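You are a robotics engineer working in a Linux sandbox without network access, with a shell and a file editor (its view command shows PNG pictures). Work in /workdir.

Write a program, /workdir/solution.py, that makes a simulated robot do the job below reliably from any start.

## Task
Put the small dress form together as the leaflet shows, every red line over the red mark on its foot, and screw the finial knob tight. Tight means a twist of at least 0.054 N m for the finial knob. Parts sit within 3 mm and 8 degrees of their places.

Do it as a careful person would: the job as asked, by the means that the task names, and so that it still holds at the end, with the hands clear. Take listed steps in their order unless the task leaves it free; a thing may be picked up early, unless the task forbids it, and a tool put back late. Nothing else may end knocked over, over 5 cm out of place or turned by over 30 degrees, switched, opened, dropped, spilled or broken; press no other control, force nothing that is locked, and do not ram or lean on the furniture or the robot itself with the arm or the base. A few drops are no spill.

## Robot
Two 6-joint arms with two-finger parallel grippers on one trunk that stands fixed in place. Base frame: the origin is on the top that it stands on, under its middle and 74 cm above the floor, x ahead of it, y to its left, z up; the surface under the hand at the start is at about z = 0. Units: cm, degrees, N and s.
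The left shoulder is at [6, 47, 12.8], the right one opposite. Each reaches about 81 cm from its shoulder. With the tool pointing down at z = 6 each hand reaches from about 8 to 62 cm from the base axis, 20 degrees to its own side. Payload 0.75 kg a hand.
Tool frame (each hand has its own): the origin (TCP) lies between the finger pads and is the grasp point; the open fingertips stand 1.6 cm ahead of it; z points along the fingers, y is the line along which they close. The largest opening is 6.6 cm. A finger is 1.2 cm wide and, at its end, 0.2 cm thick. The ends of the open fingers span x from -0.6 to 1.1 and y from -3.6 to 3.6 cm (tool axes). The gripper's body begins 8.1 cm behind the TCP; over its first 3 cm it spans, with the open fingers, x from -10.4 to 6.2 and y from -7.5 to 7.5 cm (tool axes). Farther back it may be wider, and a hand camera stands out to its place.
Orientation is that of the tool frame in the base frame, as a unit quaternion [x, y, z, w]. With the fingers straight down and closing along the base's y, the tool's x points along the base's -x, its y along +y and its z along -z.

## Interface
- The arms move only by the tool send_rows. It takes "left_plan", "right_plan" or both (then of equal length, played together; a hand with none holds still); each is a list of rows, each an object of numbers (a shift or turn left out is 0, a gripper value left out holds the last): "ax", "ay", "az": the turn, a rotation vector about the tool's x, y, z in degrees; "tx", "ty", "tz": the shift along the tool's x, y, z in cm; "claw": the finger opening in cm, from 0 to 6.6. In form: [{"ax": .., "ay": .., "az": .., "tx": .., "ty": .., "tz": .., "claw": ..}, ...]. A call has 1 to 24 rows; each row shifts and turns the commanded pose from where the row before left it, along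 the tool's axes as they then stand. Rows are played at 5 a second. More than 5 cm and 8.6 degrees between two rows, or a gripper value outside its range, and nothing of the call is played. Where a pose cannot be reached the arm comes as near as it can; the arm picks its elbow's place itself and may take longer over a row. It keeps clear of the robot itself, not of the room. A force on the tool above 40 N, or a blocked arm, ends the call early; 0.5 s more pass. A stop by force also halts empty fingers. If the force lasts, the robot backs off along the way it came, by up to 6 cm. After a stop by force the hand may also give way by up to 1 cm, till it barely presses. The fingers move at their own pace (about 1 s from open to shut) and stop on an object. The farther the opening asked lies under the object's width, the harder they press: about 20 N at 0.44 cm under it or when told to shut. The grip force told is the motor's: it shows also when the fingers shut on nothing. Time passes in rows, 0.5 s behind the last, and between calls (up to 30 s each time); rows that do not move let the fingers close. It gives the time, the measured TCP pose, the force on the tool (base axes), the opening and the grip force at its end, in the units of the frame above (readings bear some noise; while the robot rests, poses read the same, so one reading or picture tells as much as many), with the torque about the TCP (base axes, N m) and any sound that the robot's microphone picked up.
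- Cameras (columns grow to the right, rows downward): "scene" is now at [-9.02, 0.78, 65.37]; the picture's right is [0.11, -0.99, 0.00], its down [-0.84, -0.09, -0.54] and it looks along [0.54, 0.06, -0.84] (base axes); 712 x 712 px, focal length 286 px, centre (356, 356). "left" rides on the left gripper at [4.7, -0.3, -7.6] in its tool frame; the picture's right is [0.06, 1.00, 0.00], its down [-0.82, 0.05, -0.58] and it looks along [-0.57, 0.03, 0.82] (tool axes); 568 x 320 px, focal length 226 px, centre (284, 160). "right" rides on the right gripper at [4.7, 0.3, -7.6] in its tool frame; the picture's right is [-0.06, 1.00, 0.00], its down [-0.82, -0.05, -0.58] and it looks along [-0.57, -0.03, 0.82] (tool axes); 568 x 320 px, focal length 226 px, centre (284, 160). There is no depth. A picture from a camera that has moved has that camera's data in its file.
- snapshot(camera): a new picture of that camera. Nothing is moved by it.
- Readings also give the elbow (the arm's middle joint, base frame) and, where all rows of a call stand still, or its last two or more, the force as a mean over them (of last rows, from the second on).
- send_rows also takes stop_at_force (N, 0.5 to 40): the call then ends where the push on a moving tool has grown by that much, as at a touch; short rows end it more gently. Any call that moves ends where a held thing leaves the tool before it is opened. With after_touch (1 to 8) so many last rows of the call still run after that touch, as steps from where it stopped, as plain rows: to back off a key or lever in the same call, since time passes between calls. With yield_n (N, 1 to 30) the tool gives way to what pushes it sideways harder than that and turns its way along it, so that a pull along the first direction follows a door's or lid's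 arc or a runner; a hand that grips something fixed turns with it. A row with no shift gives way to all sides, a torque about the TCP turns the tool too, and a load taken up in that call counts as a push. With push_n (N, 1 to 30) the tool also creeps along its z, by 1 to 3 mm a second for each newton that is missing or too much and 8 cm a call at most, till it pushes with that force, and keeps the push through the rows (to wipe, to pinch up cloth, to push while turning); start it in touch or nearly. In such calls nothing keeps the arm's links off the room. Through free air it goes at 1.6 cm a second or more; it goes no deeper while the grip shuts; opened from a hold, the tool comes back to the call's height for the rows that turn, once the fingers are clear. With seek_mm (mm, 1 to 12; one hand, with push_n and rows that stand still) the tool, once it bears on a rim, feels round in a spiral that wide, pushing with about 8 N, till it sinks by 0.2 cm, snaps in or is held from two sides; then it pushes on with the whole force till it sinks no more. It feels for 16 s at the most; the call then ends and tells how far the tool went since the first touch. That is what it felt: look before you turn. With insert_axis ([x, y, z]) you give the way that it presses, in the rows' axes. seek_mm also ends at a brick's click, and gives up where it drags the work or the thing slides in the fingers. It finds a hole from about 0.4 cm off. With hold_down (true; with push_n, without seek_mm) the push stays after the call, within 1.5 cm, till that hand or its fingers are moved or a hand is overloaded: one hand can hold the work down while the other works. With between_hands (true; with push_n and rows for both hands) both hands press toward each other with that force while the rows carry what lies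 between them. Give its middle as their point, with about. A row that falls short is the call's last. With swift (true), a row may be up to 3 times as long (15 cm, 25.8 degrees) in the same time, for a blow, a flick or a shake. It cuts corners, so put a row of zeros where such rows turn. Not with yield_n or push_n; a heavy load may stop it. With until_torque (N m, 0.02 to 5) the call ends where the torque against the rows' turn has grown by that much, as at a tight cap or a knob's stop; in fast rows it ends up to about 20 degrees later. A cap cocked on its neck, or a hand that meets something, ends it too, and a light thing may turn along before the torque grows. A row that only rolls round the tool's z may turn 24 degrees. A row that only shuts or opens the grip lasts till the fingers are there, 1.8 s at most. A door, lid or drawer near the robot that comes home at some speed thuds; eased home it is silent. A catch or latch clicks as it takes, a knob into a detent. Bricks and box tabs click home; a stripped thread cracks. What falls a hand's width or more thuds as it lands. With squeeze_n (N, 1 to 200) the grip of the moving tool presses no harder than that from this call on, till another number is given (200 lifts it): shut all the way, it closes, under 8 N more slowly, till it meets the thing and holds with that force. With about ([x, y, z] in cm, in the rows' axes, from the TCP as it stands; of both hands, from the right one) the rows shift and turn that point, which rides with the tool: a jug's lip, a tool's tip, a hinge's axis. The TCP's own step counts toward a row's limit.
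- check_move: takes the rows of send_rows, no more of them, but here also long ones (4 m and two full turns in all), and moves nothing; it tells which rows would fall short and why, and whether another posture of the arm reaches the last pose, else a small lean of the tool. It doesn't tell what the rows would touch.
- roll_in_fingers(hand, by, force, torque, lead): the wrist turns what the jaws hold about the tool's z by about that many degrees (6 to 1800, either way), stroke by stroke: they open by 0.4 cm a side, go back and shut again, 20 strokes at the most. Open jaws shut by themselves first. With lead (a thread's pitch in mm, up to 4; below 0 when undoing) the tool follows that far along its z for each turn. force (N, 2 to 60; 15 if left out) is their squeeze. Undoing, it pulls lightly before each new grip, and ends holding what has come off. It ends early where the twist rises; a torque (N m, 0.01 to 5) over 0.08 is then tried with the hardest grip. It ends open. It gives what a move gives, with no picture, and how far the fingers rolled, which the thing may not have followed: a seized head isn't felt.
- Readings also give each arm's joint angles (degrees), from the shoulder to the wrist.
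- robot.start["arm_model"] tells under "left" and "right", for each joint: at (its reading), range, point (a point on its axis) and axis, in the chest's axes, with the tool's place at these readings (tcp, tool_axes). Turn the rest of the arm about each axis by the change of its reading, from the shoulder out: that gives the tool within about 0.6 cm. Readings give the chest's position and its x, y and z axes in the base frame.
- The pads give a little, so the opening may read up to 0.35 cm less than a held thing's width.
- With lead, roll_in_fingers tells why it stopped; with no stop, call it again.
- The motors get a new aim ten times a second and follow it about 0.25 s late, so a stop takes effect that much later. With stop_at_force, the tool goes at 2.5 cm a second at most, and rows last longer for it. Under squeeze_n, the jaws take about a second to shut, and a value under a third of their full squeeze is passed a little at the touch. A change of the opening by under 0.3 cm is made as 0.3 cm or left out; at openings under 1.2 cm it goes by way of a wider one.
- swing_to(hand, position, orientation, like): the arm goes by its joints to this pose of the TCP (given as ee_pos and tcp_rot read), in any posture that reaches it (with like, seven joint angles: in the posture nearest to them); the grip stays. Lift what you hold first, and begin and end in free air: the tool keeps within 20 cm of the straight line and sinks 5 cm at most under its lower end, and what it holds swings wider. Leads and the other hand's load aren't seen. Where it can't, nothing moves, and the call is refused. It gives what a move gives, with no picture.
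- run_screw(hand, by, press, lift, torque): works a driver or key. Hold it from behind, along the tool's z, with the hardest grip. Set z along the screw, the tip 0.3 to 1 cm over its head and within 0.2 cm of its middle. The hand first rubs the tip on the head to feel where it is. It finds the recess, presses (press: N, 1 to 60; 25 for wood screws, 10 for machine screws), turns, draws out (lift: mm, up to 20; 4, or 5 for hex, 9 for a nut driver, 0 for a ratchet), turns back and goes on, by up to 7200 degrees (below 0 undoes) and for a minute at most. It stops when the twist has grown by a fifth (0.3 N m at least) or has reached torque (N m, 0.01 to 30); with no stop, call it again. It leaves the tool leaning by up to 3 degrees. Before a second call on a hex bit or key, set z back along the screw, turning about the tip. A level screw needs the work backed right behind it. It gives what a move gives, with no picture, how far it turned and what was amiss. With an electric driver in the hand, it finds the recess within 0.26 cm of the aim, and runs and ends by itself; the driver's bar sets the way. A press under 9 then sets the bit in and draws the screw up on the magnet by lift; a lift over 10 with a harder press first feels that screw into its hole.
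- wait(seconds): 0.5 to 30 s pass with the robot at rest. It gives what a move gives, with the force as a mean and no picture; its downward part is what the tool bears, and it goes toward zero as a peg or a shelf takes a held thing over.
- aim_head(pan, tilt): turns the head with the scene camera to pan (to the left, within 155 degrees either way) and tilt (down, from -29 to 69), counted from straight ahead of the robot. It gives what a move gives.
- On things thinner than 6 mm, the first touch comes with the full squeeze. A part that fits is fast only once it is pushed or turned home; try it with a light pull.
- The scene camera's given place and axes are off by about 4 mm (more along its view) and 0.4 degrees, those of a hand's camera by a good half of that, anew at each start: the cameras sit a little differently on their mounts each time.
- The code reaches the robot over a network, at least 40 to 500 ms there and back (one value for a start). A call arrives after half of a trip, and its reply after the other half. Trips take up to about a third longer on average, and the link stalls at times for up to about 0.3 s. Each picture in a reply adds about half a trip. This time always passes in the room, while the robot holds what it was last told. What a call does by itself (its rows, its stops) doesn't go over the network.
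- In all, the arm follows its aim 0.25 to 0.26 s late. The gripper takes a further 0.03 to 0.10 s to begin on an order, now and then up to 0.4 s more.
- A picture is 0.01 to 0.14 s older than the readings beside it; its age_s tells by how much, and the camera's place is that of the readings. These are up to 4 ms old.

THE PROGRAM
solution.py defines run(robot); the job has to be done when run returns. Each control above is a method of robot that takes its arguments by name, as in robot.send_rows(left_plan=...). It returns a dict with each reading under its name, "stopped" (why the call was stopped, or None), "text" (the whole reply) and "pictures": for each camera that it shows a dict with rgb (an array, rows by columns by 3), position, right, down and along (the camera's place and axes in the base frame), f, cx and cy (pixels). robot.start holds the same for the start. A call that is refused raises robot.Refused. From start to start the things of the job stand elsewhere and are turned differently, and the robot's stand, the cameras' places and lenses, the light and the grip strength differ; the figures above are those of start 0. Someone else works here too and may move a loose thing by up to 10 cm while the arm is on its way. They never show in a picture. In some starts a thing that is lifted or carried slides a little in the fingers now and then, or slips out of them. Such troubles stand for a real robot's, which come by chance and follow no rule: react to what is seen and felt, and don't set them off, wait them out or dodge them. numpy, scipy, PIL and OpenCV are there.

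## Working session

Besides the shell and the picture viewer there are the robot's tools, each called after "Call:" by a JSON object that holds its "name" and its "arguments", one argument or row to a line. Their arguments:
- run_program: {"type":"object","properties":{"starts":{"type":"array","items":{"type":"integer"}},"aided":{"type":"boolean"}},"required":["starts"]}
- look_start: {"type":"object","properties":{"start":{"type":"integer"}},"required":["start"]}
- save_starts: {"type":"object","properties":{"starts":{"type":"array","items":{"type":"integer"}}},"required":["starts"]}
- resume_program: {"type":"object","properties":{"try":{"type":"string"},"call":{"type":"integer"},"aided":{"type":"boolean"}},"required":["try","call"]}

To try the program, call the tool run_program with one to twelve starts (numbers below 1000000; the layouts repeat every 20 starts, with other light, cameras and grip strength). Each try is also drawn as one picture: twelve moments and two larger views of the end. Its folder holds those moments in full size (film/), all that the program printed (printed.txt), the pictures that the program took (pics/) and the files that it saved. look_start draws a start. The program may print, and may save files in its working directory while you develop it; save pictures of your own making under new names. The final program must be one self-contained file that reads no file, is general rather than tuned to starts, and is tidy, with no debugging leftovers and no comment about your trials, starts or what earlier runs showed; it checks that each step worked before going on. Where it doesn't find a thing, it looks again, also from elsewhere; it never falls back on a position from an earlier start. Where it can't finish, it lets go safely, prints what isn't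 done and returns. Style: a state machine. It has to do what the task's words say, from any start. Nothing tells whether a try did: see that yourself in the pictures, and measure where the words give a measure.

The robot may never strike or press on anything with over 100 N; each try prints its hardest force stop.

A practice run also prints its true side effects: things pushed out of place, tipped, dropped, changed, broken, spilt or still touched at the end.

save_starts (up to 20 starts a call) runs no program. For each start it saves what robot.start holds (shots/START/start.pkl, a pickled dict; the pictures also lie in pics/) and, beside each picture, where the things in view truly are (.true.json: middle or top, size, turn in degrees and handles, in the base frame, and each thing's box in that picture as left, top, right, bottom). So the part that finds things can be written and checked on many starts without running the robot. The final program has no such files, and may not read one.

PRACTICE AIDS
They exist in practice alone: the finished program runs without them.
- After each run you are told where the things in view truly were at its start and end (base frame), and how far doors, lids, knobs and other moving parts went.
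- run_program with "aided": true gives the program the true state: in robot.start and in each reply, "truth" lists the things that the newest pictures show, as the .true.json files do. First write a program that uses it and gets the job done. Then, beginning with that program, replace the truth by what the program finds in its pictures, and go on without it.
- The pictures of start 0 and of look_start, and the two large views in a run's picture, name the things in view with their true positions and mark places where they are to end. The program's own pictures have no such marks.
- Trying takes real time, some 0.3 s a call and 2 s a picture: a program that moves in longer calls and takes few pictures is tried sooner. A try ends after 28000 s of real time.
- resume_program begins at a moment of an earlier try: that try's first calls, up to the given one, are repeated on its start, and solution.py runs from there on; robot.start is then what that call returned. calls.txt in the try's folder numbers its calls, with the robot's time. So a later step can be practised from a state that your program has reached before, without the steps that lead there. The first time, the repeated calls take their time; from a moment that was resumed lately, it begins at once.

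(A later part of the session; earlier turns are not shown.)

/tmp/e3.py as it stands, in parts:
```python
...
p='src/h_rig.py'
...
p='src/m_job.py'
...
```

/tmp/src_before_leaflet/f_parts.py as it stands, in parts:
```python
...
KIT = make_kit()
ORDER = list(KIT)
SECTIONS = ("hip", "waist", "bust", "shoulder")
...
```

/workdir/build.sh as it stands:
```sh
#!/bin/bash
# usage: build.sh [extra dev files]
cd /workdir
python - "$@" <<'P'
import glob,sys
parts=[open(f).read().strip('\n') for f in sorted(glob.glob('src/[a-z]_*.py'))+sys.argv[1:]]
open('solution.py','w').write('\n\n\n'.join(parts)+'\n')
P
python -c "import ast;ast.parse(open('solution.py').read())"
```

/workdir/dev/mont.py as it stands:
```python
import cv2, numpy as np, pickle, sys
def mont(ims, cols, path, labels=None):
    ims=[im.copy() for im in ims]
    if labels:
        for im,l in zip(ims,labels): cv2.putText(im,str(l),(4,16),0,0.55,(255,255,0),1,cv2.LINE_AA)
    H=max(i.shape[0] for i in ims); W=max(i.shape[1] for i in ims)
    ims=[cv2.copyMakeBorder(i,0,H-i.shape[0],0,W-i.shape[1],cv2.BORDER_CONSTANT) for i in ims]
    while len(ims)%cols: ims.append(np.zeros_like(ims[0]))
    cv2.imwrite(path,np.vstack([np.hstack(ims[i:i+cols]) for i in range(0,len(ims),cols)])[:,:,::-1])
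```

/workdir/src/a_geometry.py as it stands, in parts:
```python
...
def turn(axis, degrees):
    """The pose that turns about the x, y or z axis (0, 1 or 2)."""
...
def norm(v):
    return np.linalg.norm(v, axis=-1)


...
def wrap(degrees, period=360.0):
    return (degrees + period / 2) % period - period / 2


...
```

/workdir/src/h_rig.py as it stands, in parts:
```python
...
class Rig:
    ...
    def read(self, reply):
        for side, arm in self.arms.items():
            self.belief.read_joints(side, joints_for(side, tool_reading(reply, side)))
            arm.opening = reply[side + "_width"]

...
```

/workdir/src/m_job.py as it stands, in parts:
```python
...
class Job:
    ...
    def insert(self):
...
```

View /workdir/runs/027_start301/film.png

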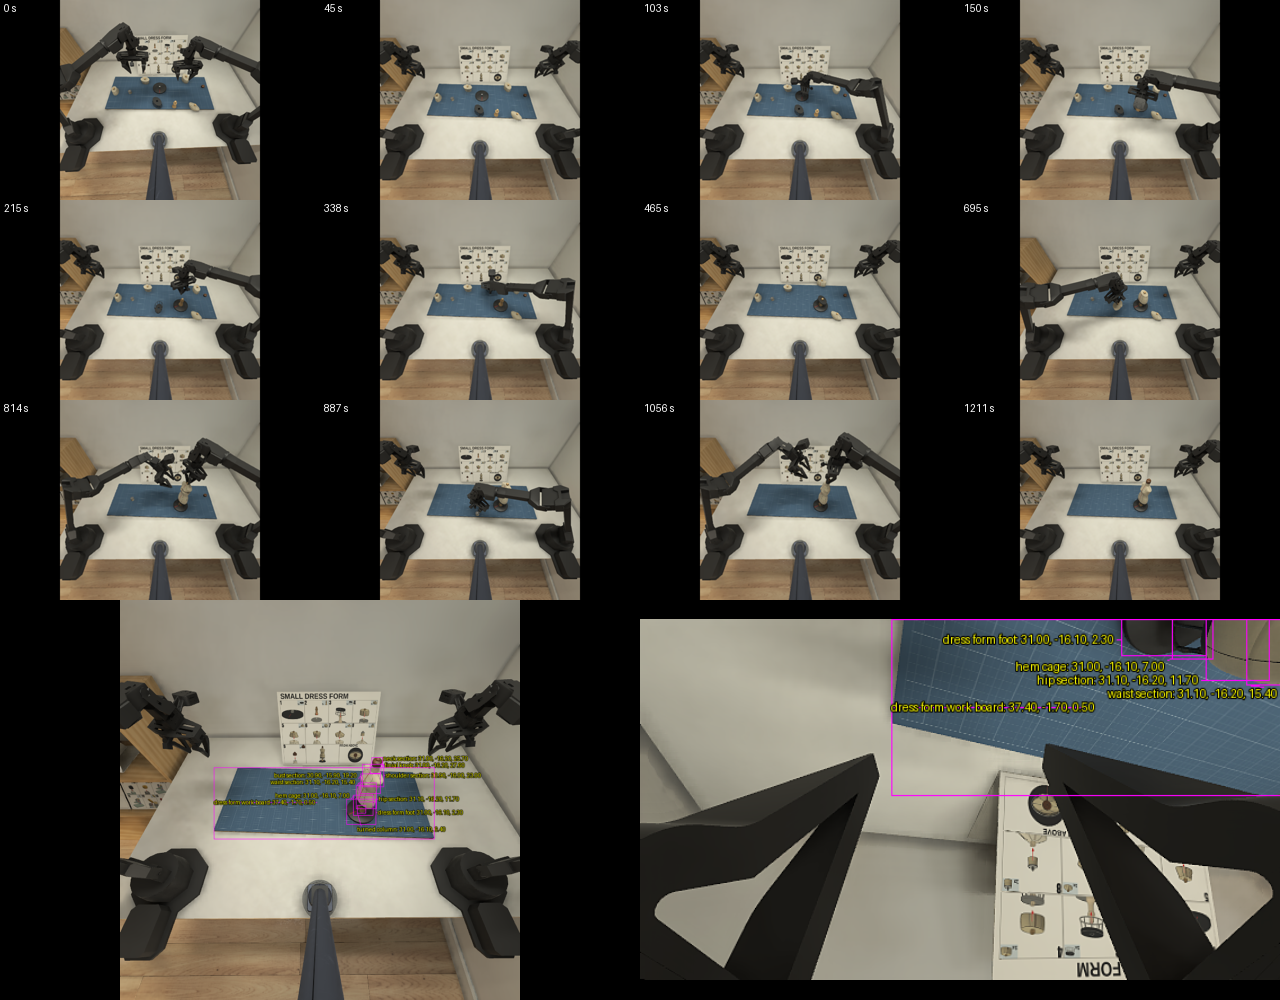

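Call:
{"name": "run_program", "arguments": {
  "starts": [1000,1001,1002,1003,1004,1005,1006,1007,1008,1009]
}}

```text
start 1000: the program ran to its end; ended at 988 s after 542 calls; force stops 0; side effects: none; picture: runs/028_start1000/film.png
truly, at the start (base frame, cm): dress form foot middle [39.1, 4.0, 2.3], turned -92.0 degrees; turned column middle [23.2, 4.0, 4.8], turned -149.0 degrees; hem cage middle [27.1, -8.7, 3.0], turned -32.0 degrees; hip section middle [38.9, -11.4, 3.5], turned 109.0 degrees; waist section middle [51.7, 32.7, 3.2], turned 19.0 degrees; bust section middle [46.0, 18.4, 3.6], turned -106.0 degrees; shoulder section middle [24.5, -22.5, 3.2], turned 169.0 degrees; neck section middle [41.5, 36.9, 2.5], turned 89.0 degrees; finial knob middle [34.4, -30.5, 2.2], turned 118.0 degrees; dress form work board middle [36.1, 4.1, 0.5], turned -92.0 degrees; dress form leaflet middle [65.5, 4.1, 13.3], turned -91.0 degrees
truly, at the end (base frame, cm): dress form foot middle [25.9, 13.7, 2.3], turned -18.0 degrees; turned column middle [25.9, 13.7, 6.4], turned -109.0 degrees; hem cage middle [25.9, 13.8, 7.0], turned -16.0 degrees; hip section middle [25.9, 13.9, 11.7], turned -17.0 degrees; waist section middle [25.9, 13.8, 15.4], turned -21.0 degrees; bust section middle [25.8, 13.5, 19.2], turned -21.0 degrees; shoulder section middle [25.9, 13.6, 23.0], turned -18.0 degrees; neck section middle [25.9, 13.8, 25.7], turned 158.0 degrees; finial knob middle [25.9, 13.8, 27.6], turned 95.0 degrees; dress form work board middle [36.1, 4.1, 0.5], turned -92.0 degrees
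Done: the form is put together and its knob is tight.

start 1001: the program ran to its end; ended at 895 s after 540 calls; force stops 0; side effects: none; picture: runs/028_start1001/film.png
truly, at the start (base frame, cm): dress form foot middle [40.4, -1.9, 2.3], turned -92.0 degrees; turned column middle [23.1, -12.0, 4.8], turned 68.0 degrees; hem cage middle [25.9, 0.5, 3.0], turned 36.0 degrees; hip section middle [48.7, -24.2, 3.5], turned 12.0 degrees; waist section middle [38.4, 33.9, 3.2], turned -168.0 degrees; bust section middle [47.4, 10.0, 3.6], turned 78.0 degrees; shoulder section middle [22.0, -26.2, 3.2], turned 44.0 degrees; neck section middle [36.9, 22.0, 2.5], turned 74.0 degrees; finial knob middle [40.7, -37.8, 2.2], turned 52.0 degrees; dress form work board middle [37.4, -1.7, 0.5], turned -92.0 degrees; dress form leaflet middle [66.5, -4.0, 13.3], turned -90.0 degrees
truly, at the end (base frame, cm): dress form foot middle [31.0, -16.2, 2.3], turned -158.0 degrees; turned column middle [31.0, -16.2, 6.4], turned -68.0 degrees; hem cage middle [31.0, -16.3, 7.0], turned 25.0 degrees; hip section middle [31.1, -16.4, 11.7], turned -158.0 degrees; waist section middle [31.0, -16.4, 15.4], turned -160.0 degrees; bust section middle [30.9, -16.0, 19.2], turned -158.0 degrees; shoulder section middle [31.0, -16.1, 23.0], turned -159.0 degrees; neck section middle [31.0, -16.3, 25.7], turned -73.0 degrees; finial knob middle [31.0, -16.3, 27.6], turned -108.0 degrees; dress form work board middle [37.4, -1.7, 0.5], turned -92.0 degrees
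REACH: the waist is not where it was
Done: the form is put together and its knob is tight.

start 1002: the program ran to its end; ended at 933 s after 586 calls; force stops 0; side effects: none; picture: runs/028_start1002/film.png
truly, at the start (base frame, cm): dress form foot middle [38.2, -1.1, 2.3], turned 111.0 degrees; turned column middle [24.0, -3.0, 4.8], turned 23.0 degrees; hem cage middle [22.2, -12.0, 3.0], turned -143.0 degrees; hip section middle [37.7, -15.7, 3.5], turned -174.0 degrees; waist section middle [55.4, 28.4, 2.9], turned -52.0 degrees; bust section middle [50.4, 14.6, 3.6], turned -10.0 degrees; shoulder section middle [29.0, -36.2, 3.2], turned 160.0 degrees; neck section middle [35.0, 21.8, 2.5], turned -107.0 degrees; finial knob middle [38.2, -29.8, 2.2], turned -101.0 degrees; dress form work board middle [37.8, -1.9, 0.5], turned -90.0 degrees; dress form leaflet middle [66.0, -1.4, 13.3], turned -89.0 degrees
truly, at the end (base frame, cm): dress form foot middle [28.1, 11.1, 2.3], turned -21.0 degrees; turned column middle [28.0, 11.1, 6.4], turned -21.0 degrees; hem cage middle [28.0, 11.1, 7.0], turned 163.0 degrees; hip section middle [28.1, 11.3, 11.7], turned -20.0 degrees; waist section middle [28.1, 11.2, 15.4], turned -24.0 degrees; bust section middle [27.9, 10.8, 19.2], turned -20.0 degrees; shoulder section middle [27.9, 11.0, 23.0], turned -21.0 degrees; neck section middle [28.0, 11.2, 25.7], turned 158.0 degrees; finial knob middle [28.0, 11.2, 27.6], turned 133.0 degrees; dress form work board middle [37.8, -1.9, 0.5], turned -90.0 degrees
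Done: the form is put together and its knob is tight.

start 1003: the program ran to its end; ended at 997 s after 558 calls; force stops 0; side effects: none; picture: runs/028_start1003/film.png
truly, at the start (base frame, cm): dress form foot middle [36.4, 2.1, 2.3], turned 23.0 degrees; turned column middle [22.2, -6.3, 4.8], turned 67.0 degrees; hem cage middle [20.7, 10.5, 2.8], turned -69.0 degrees; hip section middle [38.3, -11.4, 3.5], turned -90.0 degrees; waist section middle [33.5, 17.9, 3.2], turned -135.0 degrees; bust section middle [49.8, 2.4, 3.6], turned 123.0 degrees; shoulder section middle [29.0, -25.9, 3.2], turned -59.0 degrees; neck section middle [52.1, 31.2, 2.5], turned 109.0 degrees; finial knob middle [49.8, -24.8, 2.2], turned -2.0 degrees; dress form work board middle [37.4, 3.3, 0.5], turned -93.0 degrees; dress form leaflet middle [66.5, 6.0, 13.3], turned -90.0 degrees
truly, at the end (base frame, cm): dress form foot middle [28.2, -12.9, 2.3], turned -160.0 degrees; turned column middle [28.2, -12.8, 6.4], turned -69.0 degrees; hem cage middle [28.2, -12.9, 7.0], turned -157.0 degrees; hip section middle [28.2, -13.0, 11.7], turned -159.0 degrees; waist section middle [28.2, -13.0, 15.4], turned -162.0 degrees; bust section middle [28.1, -12.6, 19.2], turned -162.0 degrees; shoulder section middle [28.2, -12.7, 23.0], turned -161.0 degrees; neck section middle [28.2, -12.9, 25.7], turned -74.0 degrees; finial knob middle [28.2, -12.9, 27.6], turned -29.0 degrees; dress form work board middle [37.4, 3.3, 0.5], turned -93.0 degrees
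Done: the form is put together and its knob is tight.

start 1004: the program ran to its end; ended at 1100 s after 611 calls; force stops 0; side effects: none; picture: runs/028_start1004/film.png
truly, at the start (base frame, cm): dress form foot middle [43.9, 2.3, 2.3], turned -174.0 degrees; turned column middle [11.1, -18.6, 1.4], turned -107.0 degrees; hem cage middle [23.1, 3.8, 3.0], turned -32.0 degrees; hip section middle [41.4, -11.4, 3.5], turned -116.0 degrees; waist section middle [45.1, 36.7, 3.2], turned -108.0 degrees; bust section middle [38.2, 13.9, 3.6], turned 80.0 degrees; shoulder section middle [24.4, -34.1, 3.2], turned 158.0 degrees; neck section middle [36.1, 36.8, 2.5], turned 20.0 degrees; finial knob middle [51.8, -24.3, 1.4], turned 82.0 degrees; dress form work board middle [33.5, 1.0, 0.5], turned -90.0 degrees; dress form leaflet middle [61.5, 1.0, 13.3], turned -90.0 degrees
truly, at the end (base frame, cm): dress form foot middle [24.2, -12.3, 2.3], turned -164.0 degrees; turned column middle [24.2, -12.3, 6.4], turned -165.0 degrees; hem cage middle [24.2, -12.4, 7.0], turned 17.0 degrees; hip section middle [24.2, -12.5, 11.7], turned -165.0 degrees; waist section middle [24.1, -12.5, 15.4], turned -167.0 degrees; bust section middle [24.0, -12.1, 19.2], turned -165.0 degrees; shoulder section middle [24.0, -12.3, 23.0], turned -165.0 degrees; neck section middle [24.1, -12.4, 25.7], turned -166.0 degrees; finial knob middle [24.1, -12.4, 27.6], turned -98.0 degrees
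Done: the form is put together and its knob is tight.

start 1005: the program ran to its end; ended at 993 s after 574 calls; force stops 0; side effects: none; picture: runs/028_start1005/film.png
truly, at the start (base frame, cm): dress form foot middle [36.0, 6.1, 2.3], turned 176.0 degrees; turned column middle [25.1, -8.6, 4.8], turned 69.0 degrees; hem cage middle [26.6, 18.5, 3.0], turned 164.0 degrees; hip section middle [49.5, -11.9, 3.5], turned -94.0 degrees; waist section middle [36.3, 41.4, 3.2], turned 66.0 degrees; bust section middle [43.5, 18.5, 3.6], turned 57.0 degrees; shoulder section middle [27.9, -25.3, 3.2], turned -8.0 degrees; neck section middle [51.5, 36.2, 2.5], turned 170.0 degrees; finial knob middle [36.5, -17.2, 2.2], turned -162.0 degrees; dress form work board middle [37.0, 8.5, 0.5], turned -89.0 degrees; dress form leaflet middle [65.3, 7.1, 13.3], turned -89.0 degrees
truly, at the end (base frame, cm): dress form foot middle [27.1, 12.7, 2.3], turned -34.0 degrees; turned column middle [27.2, 12.7, 6.4], turned 147.0 degrees; hem cage middle [27.2, 12.7, 7.0], turned -30.0 degrees; hip section middle [27.3, 12.8, 11.7], turned -32.0 degrees; waist section middle [27.3, 12.8, 15.4], turned -36.0 degrees; bust section middle [27.0, 12.4, 19.2], turned -32.0 degrees; shoulder section middle [27.1, 12.5, 23.0], turned -34.0 degrees; neck section middle [27.2, 12.7, 25.7], turned -128.0 degrees; finial knob middle [27.2, 12.7, 27.6], turned -153.0 degrees; dress form work board middle [36.9, 8.5, 0.5], turned -89.0 degrees; dress form leaflet middle [65.3, 7.1, 13.3], turned -89.0 degrees
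Done: the form is put together and its knob is tight.

start 1006: the program ran to its end; ended at 987 s after 580 calls; force stops 0; side effects: none; picture: runs/028_start1006/film.png
truly, at the start (base frame, cm): dress form foot middle [46.2, -6.3, 2.3], turned 27.0 degrees; turned column middle [22.6, 1.3, 4.8], turned -145.0 degrees; hem cage middle [22.3, 14.3, 3.0], turned -7.0 degrees; hip section middle [47.4, -22.3, 3.5], turned 85.0 degrees; waist section middle [44.2, 34.8, 3.2], turned -52.0 degrees; bust section middle [40.5, 8.9, 3.6], turned 87.0 degrees; shoulder section middle [22.3, -24.0, 3.2], turned 148.0 degrees; neck section middle [33.6, 35.2, 2.5], turned 112.0 degrees; finial knob middle [48.0, -38.2, 2.2], turned -51.0 degrees; dress form work board middle [36.6, -2.7, 0.5], turned -91.0 degrees; dress form leaflet middle [65.8, -6.4, 13.3], turned -91.0 degrees
truly, at the end (base frame, cm): dress form foot middle [26.8, -12.3, 2.3], turned -163.0 degrees; turned column middle [26.9, -12.3, 6.4], turned -73.0 degrees; hem cage middle [26.9, -12.3, 7.0], turned 21.0 degrees; hip section middle [26.9, -12.4, 11.7], turned -159.0 degrees; waist section middle [26.9, -12.3, 15.4], turned -162.0 degrees; bust section middle [26.8, -11.9, 19.2], turned -160.0 degrees; shoulder section middle [26.8, -12.0, 23.0], turned -164.0 degrees; neck section middle [26.9, -12.2, 25.7], turned -168.0 degrees; finial knob middle [26.9, -12.2, 27.6], turned -37.0 degrees; dress form work board middle [36.6, -2.7, 0.5], turned -91.0 degrees; dress form leaflet middle [65.8, -6.4, 13.3], turned -91.0 degrees
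Done: the form is put together and its knob is tight.

start 1007: the program ran to its end; ended at 947 s after 576 calls; force stops 0; side effects: none; picture: runs/028_start1007/film.png
truly, at the start (base frame, cm): dress form foot middle [40.6, 0.7, 2.3], turned -95.0 degrees; turned column middle [23.8, 3.1, 4.8], turned -174.0 degrees; hem cage middle [23.3, 13.3, 3.0], turned 135.0 degrees; hip section middle [45.8, -15.4, 3.5], turned 151.0 degrees; waist section middle [34.8, 34.2, 3.2], turned 157.0 degrees; bust section middle [43.5, 23.9, 3.6], turned -94.0 degrees; shoulder section middle [22.1, -25.9, 3.2], turned 21.0 degrees; neck section middle [44.3, 36.2, 2.5], turned 6.0 degrees; finial knob middle [49.1, -23.1, 2.2], turned 37.0 degrees; dress form work board middle [35.9, 2.3, 0.5], turned -90.0 degrees; dress form leaflet middle [64.7, 2.3, 13.3], turned -87.0 degrees
truly, at the end (base frame, cm): dress form foot middle [26.4, -12.6, 2.3], turned -163.0 degrees; turned column middle [26.4, -12.6, 6.4], turned 18.0 degrees; hem cage middle [26.4, -12.7, 7.0], turned 21.0 degrees; hip section middle [26.4, -12.8, 11.7], turned -160.0 degrees; waist section middle [26.4, -12.7, 15.4], turned -164.0 degrees; bust section middle [26.3, -12.4, 19.2], turned -163.0 degrees; shoulder section middle [26.3, -12.5, 23.0], turned -164.0 degrees; neck section middle [26.3, -12.7, 25.7], turned 17.0 degrees; finial knob middle [26.3, -12.7, 27.6], turned 141.0 degrees; dress form work board middle [35.8, 2.3, 0.5], turned -90.0 degrees
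Done: the form is put together and its knob is tight.

start 1008: the program ran to its end; ended at 1063 s after 613 calls; force stops 0; side effects: none; picture: runs/028_start1008/film.png
truly, at the start (base frame, cm): dress form foot middle [42.4, 5.6, 2.3], turned -144.0 degrees; turned column middle [15.6, -11.5, 1.4], turned 83.0 degrees; hem cage middle [27.0, 15.3, 3.0], turned -9.0 degrees; hip section middle [35.4, -11.9, 3.5], turned -149.0 degrees; waist section middle [46.0, 42.0, 3.2], turned -149.0 degrees; bust section middle [39.1, 20.6, 3.6], turned 175.0 degrees; shoulder section middle [22.2, -25.8, 3.2], turned 78.0 degrees; neck section middle [54.2, 36.5, 2.5], turned -83.0 degrees; finial knob middle [48.2, -22.7, 2.2], turned 165.0 degrees; dress form work board middle [37.7, 4.2, 0.5], turned -91.0 degrees; dress form leaflet middle [66.5, 6.0, 13.3], turned -90.0 degrees
truly, at the end (base frame, cm): dress form foot middle [27.7, -13.7, 2.3], turned -161.0 degrees; turned column middle [27.7, -13.8, 6.4], turned 109.0 degrees; hem cage middle [27.8, -13.8, 7.0], turned 21.0 degrees; hip section middle [27.8, -13.9, 11.7], turned -159.0 degrees; waist section middle [27.8, -13.9, 15.4], turned -162.0 degrees; bust section middle [27.6, -13.5, 19.2], turned -161.0 degrees; shoulder section middle [27.7, -13.6, 23.0], turned -161.0 degrees; neck section middle [27.7, -13.7, 25.7], turned -165.0 degrees; finial knob middle [27.7, -13.7, 27.6], turned 1.0 degrees; dress form work board middle [37.7, 4.2, 0.5], turned -91.0 degrees; dress form leaflet middle [66.5, 6.0, 13.3], turned -90.0 degrees
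Done: the form is put together and its knob is tight.

start 1009: the program ran to its end; ended at 979 s after 561 calls; force stops 0; side effects: none; picture: runs/028_start1009/film.png
truly, at the start (base frame, cm): dress form foot middle [38.1, 1.7, 2.3], turned -20.0 degrees; turned column middle [29.2, -11.6, 4.8], turned -11.0 degrees; hem cage middle [23.1, 10.6, 3.0], turned 73.0 degrees; hip section middle [39.7, -14.8, 3.5], turned 152.0 degrees; waist section middle [32.6, 26.3, 3.2], turned 118.0 degrees; bust section middle [42.0, 14.4, 3.6], turned -9.0 degrees; shoulder section middle [22.5, -21.0, 3.2], turned 9.0 degrees; neck section middle [41.0, 25.8, 2.5], turned -53.0 degrees; finial knob middle [41.7, -28.3, 2.2], turned -48.0 degrees; dress form work board middle [37.7, 3.2, 0.5], turned -89.0 degrees; dress form leaflet middle [66.5, 6.0, 13.3], turned -90.0 degrees
truly, at the end (base frame, cm): dress form foot middle [27.9, 14.4, 2.3], turned -19.0 degrees; turned column middle [28.0, 14.4, 6.4], turned 70.0 degrees; hem cage middle [28.0, 14.4, 7.0], turned 162.0 degrees; hip section middle [28.0, 14.5, 11.7], turned -20.0 degrees; waist section middle [28.0, 14.5, 15.4], turned -20.0 degrees; bust section middle [27.9, 14.1, 19.2], turned -18.0 degrees; shoulder section middle [27.9, 14.3, 23.0], turned -18.0 degrees; neck section middle [28.0, 14.5, 25.7], turned 158.0 degrees; finial knob middle [28.0, 14.5, 27.6], turned 65.0 degrees; dress form work board middle [37.7, 3.3, 0.5], turned -89.0 degrees
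Done: the form is put together and its knob is tight.
```

```bash
cd /workdir && cp solution.py /tmp/sol_028.py && ./build.sh && cmp solution.py /tmp/sol_028.py && echo "solution.py = clean build" && ls runs | tail -11 && ls runs/028_start1000 && cat runs/028_start1000/printed.txt | cut -c1-200 | head; grep -nE "open\(|pickle|truth|imread|imwrite" solution.py
```

```text
solution.py = clean build
027_start301
028_start1000
028_start1001
028_start1002
028_start1003
028_start1004
028_start1005
028_start1006
028_start1007
028_start1008
028_start1009
calls.txt
film
film.png
pics
printed.txt
solution.py
Done: the form is put together and its knob is tight.
```

```bash
cd /workdir && cat > dev/ends.py <<'E'
# true end poses as reported by run_program (x, y, z, yaw), in the order of assembly
import numpy as np, sys
ENDS={
1000:"25.9 13.7 2.3 -18|25.9 13.7 6.4 -109|25.9 13.8 7.0 -16|25.9 13.9 11.7 -17|25.9 13.8 15.4 -21|25.8 13.5 19.2 -21|25.9 13.6 23.0 -18|25.9 13.8 25.7 158|25.9 13.8 27.6 95",
1001:"31.0 -16.2 2.3 -158|31.0 -16.2 6.4 -68|31.0 -16.3 7.0 25|31.1 -16.4 11.7 -158|31.0 -16.4 15.4 -160|30.9 -16.0 19.2 -158|31.0 -16.1 23.0 -159|31.0 -16.3 25.7 -73|31.0 -16.3 27.6 -108",
1002:"28.1 11.1 2.3 -21|28.0 11.1 6.4 -21|28.0 11.1 7.0 163|28.1 11.3 11.7 -20|28.1 11.2 15.4 -24|27.9 10.8 19.2 -20|27.9 11.0 23.0 -21|28.0 11.2 25.7 158|28.0 11.2 27.6 133",
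1003:"28.2 -12.9 2.3 -160|28.2 -12.8 6.4 -69|28.2 -12.9 7.0 -157|28.2 -13.0 11.7 -159|28.2 -13.0 15.4 -162|28.1 -12.6 19.2 -162|28.2 -12.7 23.0 -161|28.2 -12.9 25.7 -74|28.2 -12.9 27.6 -29",
1004:"24.2 -12.3 2.3 -164|24.2 -12.3 6.4 -165|24.2 -12.4 7.0 17|24.2 -12.5 11.7 -165|24.1 -12.5 15.4 -167|24.0 -12.1 19.2 -165|24.0 -12.3 23.0 -165|24.1 -12.4 25.7 -166|24.1 -12.4 27.6 -98",
1005:"27.1 12.7 2.3 -34|27.2 12.7 6.4 147|27.2 12.7 7.0 -30|27.3 12.8 11.7 -32|27.3 12.8 15.4 -36|27.0 12.4 19.2 -32|27.1 12.5 23.0 -34|27.2 12.7 25.7 -128|27.2 12.7 27.6 -153",
1006:"26.8 -12.3 2.3 -163|26.9 -12.3 6.4 -73|26.9 -12.3 7.0 21|26.9 -12.4 11.7 -159|26.9 -12.3 15.4 -162|26.8 -11.9 19.2 -160|26.8 -12.0 23.0 -164|26.9 -12.2 25.7 -168|26.9 -12.2 27.6 -37",
1007:"26.4 -12.6 2.3 -163|26.4 -12.6 6.4 18|26.4 -12.7 7.0 21|26.4 -12.8 11.7 -160|26.4 -12.7 15.4 -164|26.3 -12.4 19.2 -163|26.3 -12.5 23.0 -164|26.3 -12.7 25.7 17|26.3 -12.7 27.6 141",
1008:"27.7 -13.7 2.3 -161|27.7 -13.8 6.4 109|27.8 -13.8 7.0 21|27.8 -13.9 11.7 -159|27.8 -13.9 15.4 -162|27.6 -13.5 19.2 -161|27.7 -13.6 23.0 -161|27.7 -13.7 25.7 -165|27.7 -13.7 27.6 1",
1009:"27.9 14.4 2.3 -19|28.0 14.4 6.4 70|28.0 14.4 7.0 162|28.0 14.5 11.7 -20|28.0 14.5 15.4 -20|27.9 14.1 19.2 -18|27.9 14.3 23.0 -18|28.0 14.5 25.7 158|28.0 14.5 27.6 65",
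}
exec(open('/workdir/dev/load.py').read())
names=ORDER; sym=[1,4,2,1,1,1,1,4]
# the reported middle is that of a part's box, which for the sections is off the peg's axis
box={n:(lambda p:(p.max(0)+p.min(0))/2)(KIT[n].shape.pairs[:,0])[:2] for n in names}
print('box middles off axis (y):',{n:round(float(box[n][1]),2) for n in SECTIONS})
for s,t in ENDS.items():
    a=np.array([list(map(float,r.split())) for r in t.split('|')])
    ax=np.array([r[:2]-turn(2,r[3])[:2,:2]@box[n] for n,r in zip(names,a)])
    yaw=[wrap(r[3]-a[0,3],360/k) for r,k in zip(a,sym)]
    print(s,'off axis mm %.1f'%(10*norm(ax-ax[0]).max()),'z',a[:,2],'yaw sections %d, others %d'%(max(map(abs,yaw[3:7])),max(abs(yaw[k]) for k in (1,2,7))))
E
python dev/ends.py; python - <<'E'
import glob,cv2,os,sys,numpy as np
sys.path.insert(0,'/workdir/dev'); from mont import mont
ims=[]
for d in sorted(glob.glob('/workdir/runs/028_*')):
    fs=sorted([f for f in glob.glob(d+'/pics/*.png') if 'scene' not in f],key=lambda f:int(os.path.basename(f).split('_')[0]))
    im=cv2.imread(fs[-1])[::-1,::-1,::-1][:,144:424]; im=np.ascontiguousarray((255*np.clip(im/230,0,1)**.7).astype(np.uint8))
    cv2.putText(im,d[-4:],(4,16),0,.55,(255,255,0),1,cv2.LINE_AA); ims.append(im)
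mont(ims,5,'/workdir/pics/a.png')
E
```

```text
box middles off axis (y): {'hip': 0.12, 'waist': 0.09, 'bust': -0.35, 'shoulder': -0.19}
1000 off axis mm 1.3 z [ 2.3  6.4  7.  11.7 15.4 19.2 23.  25.7 27.6] yaw sections 3, others 4
1001 off axis mm 1.3 z [ 2.3  6.4  7.  11.7 15.4 19.2 23.  25.7 27.6] yaw sections 2, others 5
1002 off axis mm 1.5 z [ 2.3  6.4  7.  11.7 15.4 19.2 23.  25.7 27.6] yaw sections 3, others 4
1003 off axis mm 1.0 z [ 2.3  6.4  7.  11.7 15.4 19.2 23.  25.7 27.6] yaw sections 2, others 4
1004 off axis mm 2.4 z [ 2.3  6.4  7.  11.7 15.4 19.2 23.  25.7 27.6] yaw sections 3, others 2
1005 off axis mm 1.5 z [ 2.3  6.4  7.  11.7 15.4 19.2 23.  25.7 27.6] yaw sections 2, others 4
1006 off axis mm 1.4 z [ 2.3  6.4  7.  11.7 15.4 19.2 23.  25.7 27.6] yaw sections 4, others 5
1007 off axis mm 1.4 z [ 2.3  6.4  7.  11.7 15.4 19.2 23.  25.7 27.6] yaw sections 3, others 4
1008 off axis mm 1.4 z [ 2.3  6.4  7.  11.7 15.4 19.2 23.  25.7 27.6] yaw sections 2, others 4
1009 off axis mm 1.4 z [ 2.3  6.4  7.  11.7 15.4 19.2 23.  25.7 27.6] yaw sections 1, others 3
```

View /workdir/pics/a.png

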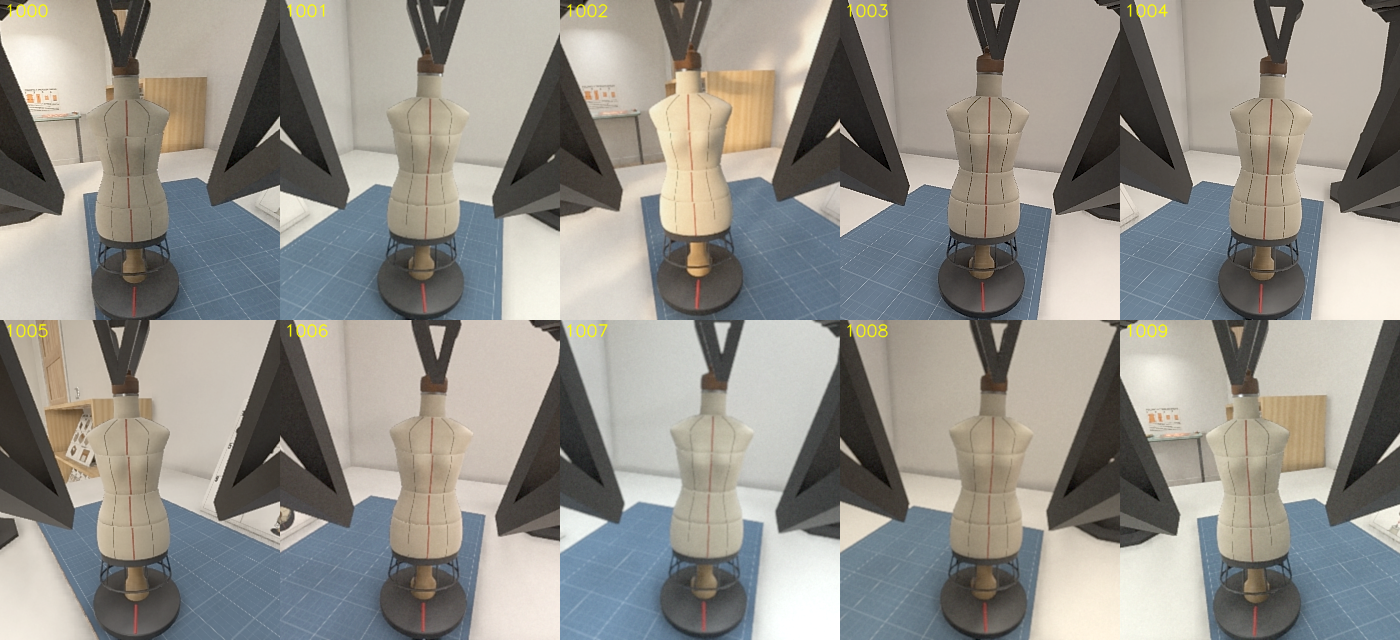

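Call:
{"name": "run_program", "arguments": {
  "starts": [1010,1011,1012,1013,1014,1015,1016,1017,1018,1019]
}}

```text
start 1010: the program ran to its end; ended at 844 s after 526 calls; force stops 0; side effects: none; picture: runs/029_start1010/film.png
truly, at the start (base frame, cm): dress form foot middle [46.8, -9.6, 2.3], turned -114.0 degrees; turned column middle [30.6, -25.9, 4.8], turned 31.0 degrees; hem cage middle [22.3, 9.3, 3.0], turned -94.0 degrees; hip section middle [50.9, -26.1, 3.5], turned -74.0 degrees; waist section middle [48.0, 26.4, 3.2], turned 128.0 degrees; bust section middle [50.3, 9.8, 3.6], turned 84.0 degrees; shoulder section middle [25.6, -35.9, 3.2], turned 123.0 degrees; neck section middle [40.1, 22.1, 2.5], turned -174.0 degrees; finial knob middle [37.0, -43.5, 2.2], turned 147.0 degrees; dress form work board middle [38.4, -8.6, 0.5], turned -89.0 degrees; dress form leaflet middle [66.5, -9.0, 13.3], turned -90.0 degrees
truly, at the end (base frame, cm): dress form foot middle [28.7, -15.3, 2.3], turned -161.0 degrees; turned column middle [28.6, -15.3, 6.4], turned -70.0 degrees; hem cage middle [28.6, -15.3, 7.0], turned -159.0 degrees; hip section middle [28.7, -15.4, 11.7], turned -162.0 degrees; waist section middle [28.7, -15.4, 15.4], turned -164.0 degrees; bust section middle [28.5, -15.0, 19.2], turned -160.0 degrees; shoulder section middle [28.6, -15.2, 23.0], turned -161.0 degrees; neck section middle [28.6, -15.3, 25.7], turned 15.0 degrees; finial knob middle [28.6, -15.3, 27.6], turned 116.0 degrees; dress form work board middle [38.3, -8.6, 0.5], turned -89.0 degrees; dress form leaflet middle [66.5, -9.0, 13.3], turned -90.0 degrees
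Done: the form is put together and its knob is tight.

start 1011: the program ran to its end; ended at 1128 s after 539 calls; force stops 0; side effects: none; picture: runs/029_start1011/film.png
truly, at the start (base frame, cm): dress form foot middle [29.5, -9.7, 2.3], turned -172.0 degrees; turned column middle [21.0, 8.5, 4.8], turned 138.0 degrees; hem cage middle [15.3, -16.7, 2.8], turned -5.0 degrees; hip section middle [42.7, -21.5, 3.5], turned 157.0 degrees; waist section middle [30.7, 31.6, 3.2], turned 110.0 degrees; bust section middle [44.2, 5.7, 3.6], turned 97.0 degrees; shoulder section middle [17.4, -27.1, 3.2], turned 138.0 degrees; neck section middle [38.9, 25.7, 2.5], turned -173.0 degrees; finial knob middle [33.4, -35.8, 2.2], turned -12.0 degrees; dress form work board middle [32.6, -0.9, 0.5], turned -88.0 degrees; dress form leaflet middle [61.0, 2.4, 13.3], turned -90.0 degrees
truly, at the end (base frame, cm): dress form foot middle [25.8, -12.7, 2.3], turned -163.0 degrees; turned column middle [25.8, -12.7, 6.4], turned 109.0 degrees; hem cage middle [25.8, -12.7, 7.0], turned 21.0 degrees; hip section middle [25.8, -12.8, 11.7], turned -161.0 degrees; waist section middle [25.8, -12.8, 15.4], turned -165.0 degrees; bust section middle [25.7, -12.4, 19.2], turned -163.0 degrees; shoulder section middle [25.8, -12.5, 23.0], turned -164.0 degrees; neck section middle [25.8, -12.7, 25.7], turned -77.0 degrees; finial knob middle [25.8, -12.7, 27.6], turned -44.0 degrees; dress form work board middle [32.5, -0.9, 0.5], turned -88.0 degrees
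REACH: the waist is not where it was
Done: the form is put together and its knob is tight.

start 1012: the program ran to its end; ended at 953 s after 547 calls; force stops 0; side effects: none; picture: runs/029_start1012/film.png
truly, at the start (base frame, cm): dress form foot middle [45.6, -10.6, 2.3], turned -82.0 degrees; turned column middle [29.4, 0.0, 4.8], turned -154.0 degrees; hem cage middle [30.6, 11.9, 3.0], turned 66.0 degrees; hip section middle [51.4, 7.3, 3.5], turned 88.0 degrees; waist section middle [51.3, 34.6, 3.2], turned 180.0 degrees; bust section middle [48.9, 21.1, 3.6], turned 16.0 degrees; shoulder section middle [32.0, -27.2, 3.2], turned -146.0 degrees; neck section middle [35.7, 33.7, 2.5], turned -19.0 degrees; finial knob middle [48.3, -28.4, 2.2], turned -170.0 degrees; dress form work board middle [37.2, 5.4, 0.5], turned -89.0 degrees; dress form leaflet middle [66.5, 6.0, 13.3], turned -90.0 degrees
truly, at the end (base frame, cm): dress form foot middle [27.7, -15.0, 2.3], turned -163.0 degrees; turned column middle [27.7, -15.0, 6.4], turned -73.0 degrees; hem cage middle [27.7, -15.0, 7.0], turned 19.0 degrees; hip section middle [27.7, -15.1, 11.7], turned -163.0 degrees; waist section middle [27.7, -15.1, 15.4], turned -167.0 degrees; bust section middle [27.6, -14.7, 19.2], turned -163.0 degrees; shoulder section middle [27.6, -14.8, 23.0], turned -163.0 degrees; neck section middle [27.6, -15.0, 25.7], turned -161.0 degrees; finial knob middle [27.6, -15.0, 27.6], turned -60.0 degrees; dress form work board middle [37.2, 5.4, 0.5], turned -89.0 degrees
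Done: the form is put together and its knob is tight.

start 1013: the program ran to its end; ended at 1097 s after 599 calls; force stops 0; side effects: none; picture: runs/029_start1013/film.png
truly, at the start (base frame, cm): dress form foot middle [31.1, -4.3, 2.3], turned -78.0 degrees; turned column middle [11.7, -7.1, 1.4], turned -96.0 degrees; hem cage middle [19.5, 12.0, 3.0], turned -59.0 degrees; hip section middle [42.5, -8.6, 3.5], turned -90.0 degrees; waist section middle [35.6, 34.3, 3.2], turned -86.0 degrees; bust section middle [38.6, 11.8, 3.6], turned -4.0 degrees; shoulder section middle [27.3, -24.2, 3.2], turned 13.0 degrees; neck section middle [36.5, 25.0, 2.5], turned -150.0 degrees; finial knob middle [45.0, -36.4, 2.2], turned 101.0 degrees; dress form work board middle [33.5, -4.0, 0.5], turned -90.0 degrees; dress form leaflet middle [61.5, -4.0, 13.3], turned -90.0 degrees
truly, at the end (base frame, cm): dress form foot middle [24.0, -11.9, 2.3], turned -164.0 degrees; turned column middle [24.0, -11.9, 6.4], turned 107.0 degrees; hem cage middle [24.0, -12.0, 7.0], turned -163.0 degrees; hip section middle [24.0, -12.1, 11.7], turned -165.0 degrees; waist section middle [24.0, -12.0, 15.4], turned -165.0 degrees; bust section middle [23.8, -11.7, 19.2], turned -164.0 degrees; shoulder section middle [23.9, -11.8, 23.0], turned -164.0 degrees; neck section middle [24.0, -12.0, 25.7], turned -77.0 degrees; finial knob middle [24.0, -12.0, 27.6], turned 69.0 degrees; dress form work board middle [33.5, -4.0, 0.5], turned -90.0 degrees; dress form leaflet middle [61.5, -4.0, 13.3], turned -90.0 degrees
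Done: the form is put together and its knob is tight.

start 1014: the program ran to its end; ended at 1024 s after 598 calls; force stops 0; side effects: none; picture: runs/029_start1014/film.png
truly, at the start (base frame, cm): dress form foot middle [30.3, -4.2, 2.3], turned -112.0 degrees; turned column middle [19.0, -15.5, 4.8], turned -88.0 degrees; hem cage middle [24.0, 12.3, 3.0], turned 107.0 degrees; hip section middle [36.1, -18.0, 3.5], turned 50.0 degrees; waist section middle [27.7, 27.9, 3.2], turned -48.0 degrees; bust section middle [39.6, 17.8, 3.6], turned -64.0 degrees; shoulder section middle [25.4, -26.6, 3.2], turned -61.0 degrees; neck section middle [53.9, 20.3, 1.3], turned -100.0 degrees; finial knob middle [44.8, -40.8, 2.2], turned 78.0 degrees; dress form work board middle [33.5, -4.0, 0.5], turned -90.0 degrees; dress form leaflet middle [61.1, -4.1, 13.3], turned -91.0 degrees
truly, at the end (base frame, cm): dress form foot middle [27.5, -13.4, 2.3], turned -159.0 degrees; turned column middle [27.6, -13.5, 6.4], turned 110.0 degrees; hem cage middle [27.6, -13.5, 7.0], turned 23.0 degrees; hip section middle [27.6, -13.6, 11.7], turned -160.0 degrees; waist section middle [27.6, -13.6, 15.4], turned -163.0 degrees; bust section middle [27.5, -13.2, 19.2], turned -159.0 degrees; shoulder section middle [27.6, -13.3, 23.0], turned -160.0 degrees; neck section middle [27.6, -13.5, 25.7], turned -164.0 degrees; finial knob middle [27.6, -13.5, 27.6], turned -85.0 degrees; dress form work board middle [33.5, -4.0, 0.5], turned -90.0 degrees; dress form leaflet middle [61.1, -4.1, 13.3], turned -91.0 degrees
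Done: the form is put together and its knob is tight.

start 1015: the program ran to its end; ended at 974 s after 577 calls; force stops 0; side effects: none; picture: runs/029_start1015/film.png
truly, at the start (base frame, cm): dress form foot middle [46.4, -11.5, 2.3], turned -168.0 degrees; turned column middle [29.8, -10.2, 4.8], turned -102.0 degrees; hem cage middle [21.1, 6.3, 2.7], turned -80.0 degrees; hip section middle [45.0, 1.5, 3.5], turned -90.0 degrees; waist section middle [48.2, 25.6, 3.2], turned -45.0 degrees; bust section middle [51.1, 11.2, 3.6], turned -164.0 degrees; shoulder section middle [29.2, -37.3, 3.2], turned -177.0 degrees; neck section middle [38.8, 28.1, 2.5], turned 144.0 degrees; finial knob middle [51.6, -38.5, 2.2], turned 176.0 degrees; dress form work board middle [38.4, -9.1, 0.5], turned -91.0 degrees; dress form leaflet middle [66.5, -9.0, 13.3], turned -90.0 degrees
truly, at the end (base frame, cm): dress form foot middle [28.7, -20.4, 2.3], turned -162.0 degrees; turned column middle [28.7, -20.4, 6.4], turned -162.0 degrees; hem cage middle [28.7, -20.4, 7.0], turned -163.0 degrees; hip section middle [28.7, -20.5, 11.7], turned -165.0 degrees; waist section middle [28.7, -20.5, 15.4], turned -168.0 degrees; bust section middle [28.6, -20.1, 19.2], turned -166.0 degrees; shoulder section middle [28.6, -20.2, 23.0], turned -163.0 degrees; neck section middle [28.7, -20.4, 25.7], turned 16.0 degrees; finial knob middle [28.7, -20.4, 27.6], turned -77.0 degrees; dress form work board middle [38.4, -9.1, 0.5], turned -91.0 degrees; dress form leaflet middle [66.5, -9.0, 13.3], turned -90.0 degrees
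Done: the form is put together and its knob is tight.

start 1016: the program ran to its end; ended at 1183 s after 583 calls; force stops 0; side effects: none; picture: runs/029_start1016/film.png
truly, at the start (base frame, cm): dress form foot middle [30.1, -4.4, 2.3], turned -75.0 degrees; turned column middle [21.2, -16.3, 4.8], turned 39.0 degrees; hem cage middle [22.8, 9.1, 3.0], turned 20.0 degrees; hip section middle [33.5, -17.1, 3.5], turned -148.0 degrees; waist section middle [30.8, 21.6, 3.2], turned 111.0 degrees; bust section middle [40.3, 13.6, 3.6], turned 72.0 degrees; shoulder section middle [27.7, -39.2, 3.2], turned -37.0 degrees; neck section middle [52.0, 28.3, 1.3], turned -103.0 degrees; finial knob middle [44.8, -30.1, 2.2], turned -51.0 degrees; dress form work board middle [32.8, -3.5, 0.5], turned -89.0 degrees; dress form leaflet middle [61.7, -3.4, 13.3], turned -90.0 degrees
truly, at the end (base frame, cm): dress form foot middle [22.5, -7.9, 2.3], turned -162.0 degrees; turned column middle [22.5, -7.9, 6.4], turned -73.0 degrees; hem cage middle [22.5, -7.9, 7.0], turned 19.0 degrees; hip section middle [22.5, -8.1, 11.7], turned -163.0 degrees; waist section middle [22.5, -8.0, 15.4], turned -166.0 degrees; bust section middle [22.4, -7.6, 19.2], turned -163.0 degrees; shoulder section middle [22.4, -7.8, 23.0], turned -163.0 degrees; neck section middle [22.5, -8.0, 25.7], turned 14.0 degrees; finial knob middle [22.5, -8.0, 27.6], turned 37.0 degrees; dress form work board middle [32.8, -3.5, 0.5], turned -89.0 degrees; dress form leaflet middle [61.7, -3.4, 13.3], turned -90.0 degrees
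ALIGN: the right arm was stopped in row 18 (right hand): the held thing left the tool; the commanded pose is now the measured one
Done: the form is put together and its knob is tight.

start 1017: the program ran to its end; ended at 825 s after 507 calls; force stops 0; side effects: none; picture: runs/029_start1017/film.png
truly, at the start (base frame, cm): dress form foot middle [35.6, 6.1, 2.3], turned -9.0 degrees; turned column middle [24.5, 11.0, 4.8], turned 96.0 degrees; hem cage middle [26.0, -6.3, 3.0], turned -81.0 degrees; hip section middle [40.4, -7.0, 3.5], turned 67.0 degrees; waist section middle [36.3, 36.8, 3.2], turned -7.0 degrees; bust section middle [50.1, 19.5, 3.6], turned -5.0 degrees; shoulder section middle [27.3, -22.3, 3.2], turned 176.0 degrees; neck section middle [45.1, 31.6, 2.5], turned 26.0 degrees; finial knob middle [38.9, -20.6, 2.2], turned 85.0 degrees; dress form work board middle [36.3, 4.9, 0.5], turned -92.0 degrees; dress form leaflet middle [66.2, 4.1, 13.3], turned -89.0 degrees
truly, at the end (base frame, cm): dress form foot middle [29.4, 19.9, 2.3], turned -19.0 degrees; turned column middle [29.4, 19.8, 6.4], turned 159.0 degrees; hem cage middle [29.4, 19.8, 7.0], turned -17.0 degrees; hip section middle [29.5, 20.0, 11.7], turned -19.0 degrees; waist section middle [29.5, 19.9, 15.4], turned -19.0 degrees; bust section middle [29.3, 19.5, 19.2], turned -19.0 degrees; shoulder section middle [29.4, 19.6, 23.0], turned -19.0 degrees; neck section middle [29.4, 19.8, 25.7], turned -111.0 degrees; finial knob middle [29.4, 19.8, 27.6], turned -161.0 degrees; dress form work board middle [36.3, 4.9, 0.5], turned -92.0 degrees
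Done: the form is put together and its knob is tight.

start 1018: the program ran to its end; ended at 956 s after 550 calls; force stops 0; side effects: none; picture: runs/029_start1018/film.png
truly, at the start (base frame, cm): dress form foot middle [41.4, -0.3, 2.3], turned 102.0 degrees; turned column middle [17.9, -18.6, 4.8], turned 114.0 degrees; hem cage middle [25.2, -1.5, 3.0], turned 116.0 degrees; hip section middle [39.3, -15.8, 3.5], turned -99.0 degrees; waist section middle [28.5, 32.4, 3.2], turned -80.0 degrees; bust section middle [34.9, 16.6, 3.6], turned -26.0 degrees; shoulder section middle [18.4, -27.6, 3.2], turned 103.0 degrees; neck section middle [27.5, 8.9, 2.5], turned -86.0 degrees; finial knob middle [29.8, -27.9, 2.2], turned 178.0 degrees; dress form work board middle [32.6, -4.2, 0.5], turned -88.0 degrees; dress form leaflet middle [61.5, 1.0, 13.3], turned -90.0 degrees
truly, at the end (base frame, cm): dress form foot middle [22.3, 13.9, 2.3], turned -14.0 degrees; turned column middle [22.3, 13.9, 6.4], turned 166.0 degrees; hem cage middle [22.3, 13.9, 7.0], turned 169.0 degrees; hip section middle [22.4, 14.1, 11.7], turned -13.0 degrees; waist section middle [22.4, 14.1, 15.4], turned -16.0 degrees; bust section middle [22.3, 13.7, 19.2], turned -15.0 degrees; shoulder section middle [22.3, 13.8, 23.0], turned -13.0 degrees; neck section middle [22.3, 14.0, 25.7], turned 164.0 degrees; finial knob middle [22.3, 14.0, 27.6], turned 159.0 degrees; dress form work board middle [32.6, -4.1, 0.5], turned -88.0 degrees
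Done: the form is put together and its knob is tight.

start 1019: the program ran to its end; ended at 1108 s after 576 calls; force stops 0; side effects: none; picture: runs/029_start1019/film.png
truly, at the start (base frame, cm): dress form foot middle [35.9, -0.6, 2.3], turned -92.0 degrees; turned column middle [23.6, 3.2, 4.8], turned 106.0 degrees; hem cage middle [18.7, -6.7, 3.0], turned 86.0 degrees; hip section middle [42.3, -14.7, 3.5], turned -114.0 degrees; waist section middle [41.1, 27.6, 3.2], turned -126.0 degrees; bust section middle [35.7, 10.0, 3.6], turned -11.0 degrees; shoulder section middle [23.8, -21.7, 3.2], turned -20.0 degrees; neck section middle [39.9, 36.4, 2.5], turned 137.0 degrees; finial knob middle [37.3, -32.4, 2.2], turned 84.0 degrees; dress form work board middle [32.9, -0.5, 0.5], turned -92.0 degrees; dress form leaflet middle [61.5, 1.0, 13.3], turned -90.0 degrees
truly, at the end (base frame, cm): dress form foot middle [23.8, 17.9, 2.3], turned -15.0 degrees; turned column middle [23.8, 18.0, 6.4], turned -105.0 degrees; hem cage middle [23.8, 18.0, 7.0], turned 167.0 degrees; hip section middle [23.8, 18.1, 11.7], turned -15.0 degrees; waist section middle [23.8, 18.1, 15.4], turned -16.0 degrees; bust section middle [23.7, 17.8, 19.2], turned -16.0 degrees; shoulder section middle [23.7, 17.9, 23.0], turned -15.0 degrees; neck section middle [23.8, 18.1, 25.7], turned 72.0 degrees; finial knob middle [23.8, 18.1, 27.6], turned 66.0 degrees
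GRASP: the left hand is held back
Done: the form is put together and its knob is tight.
```

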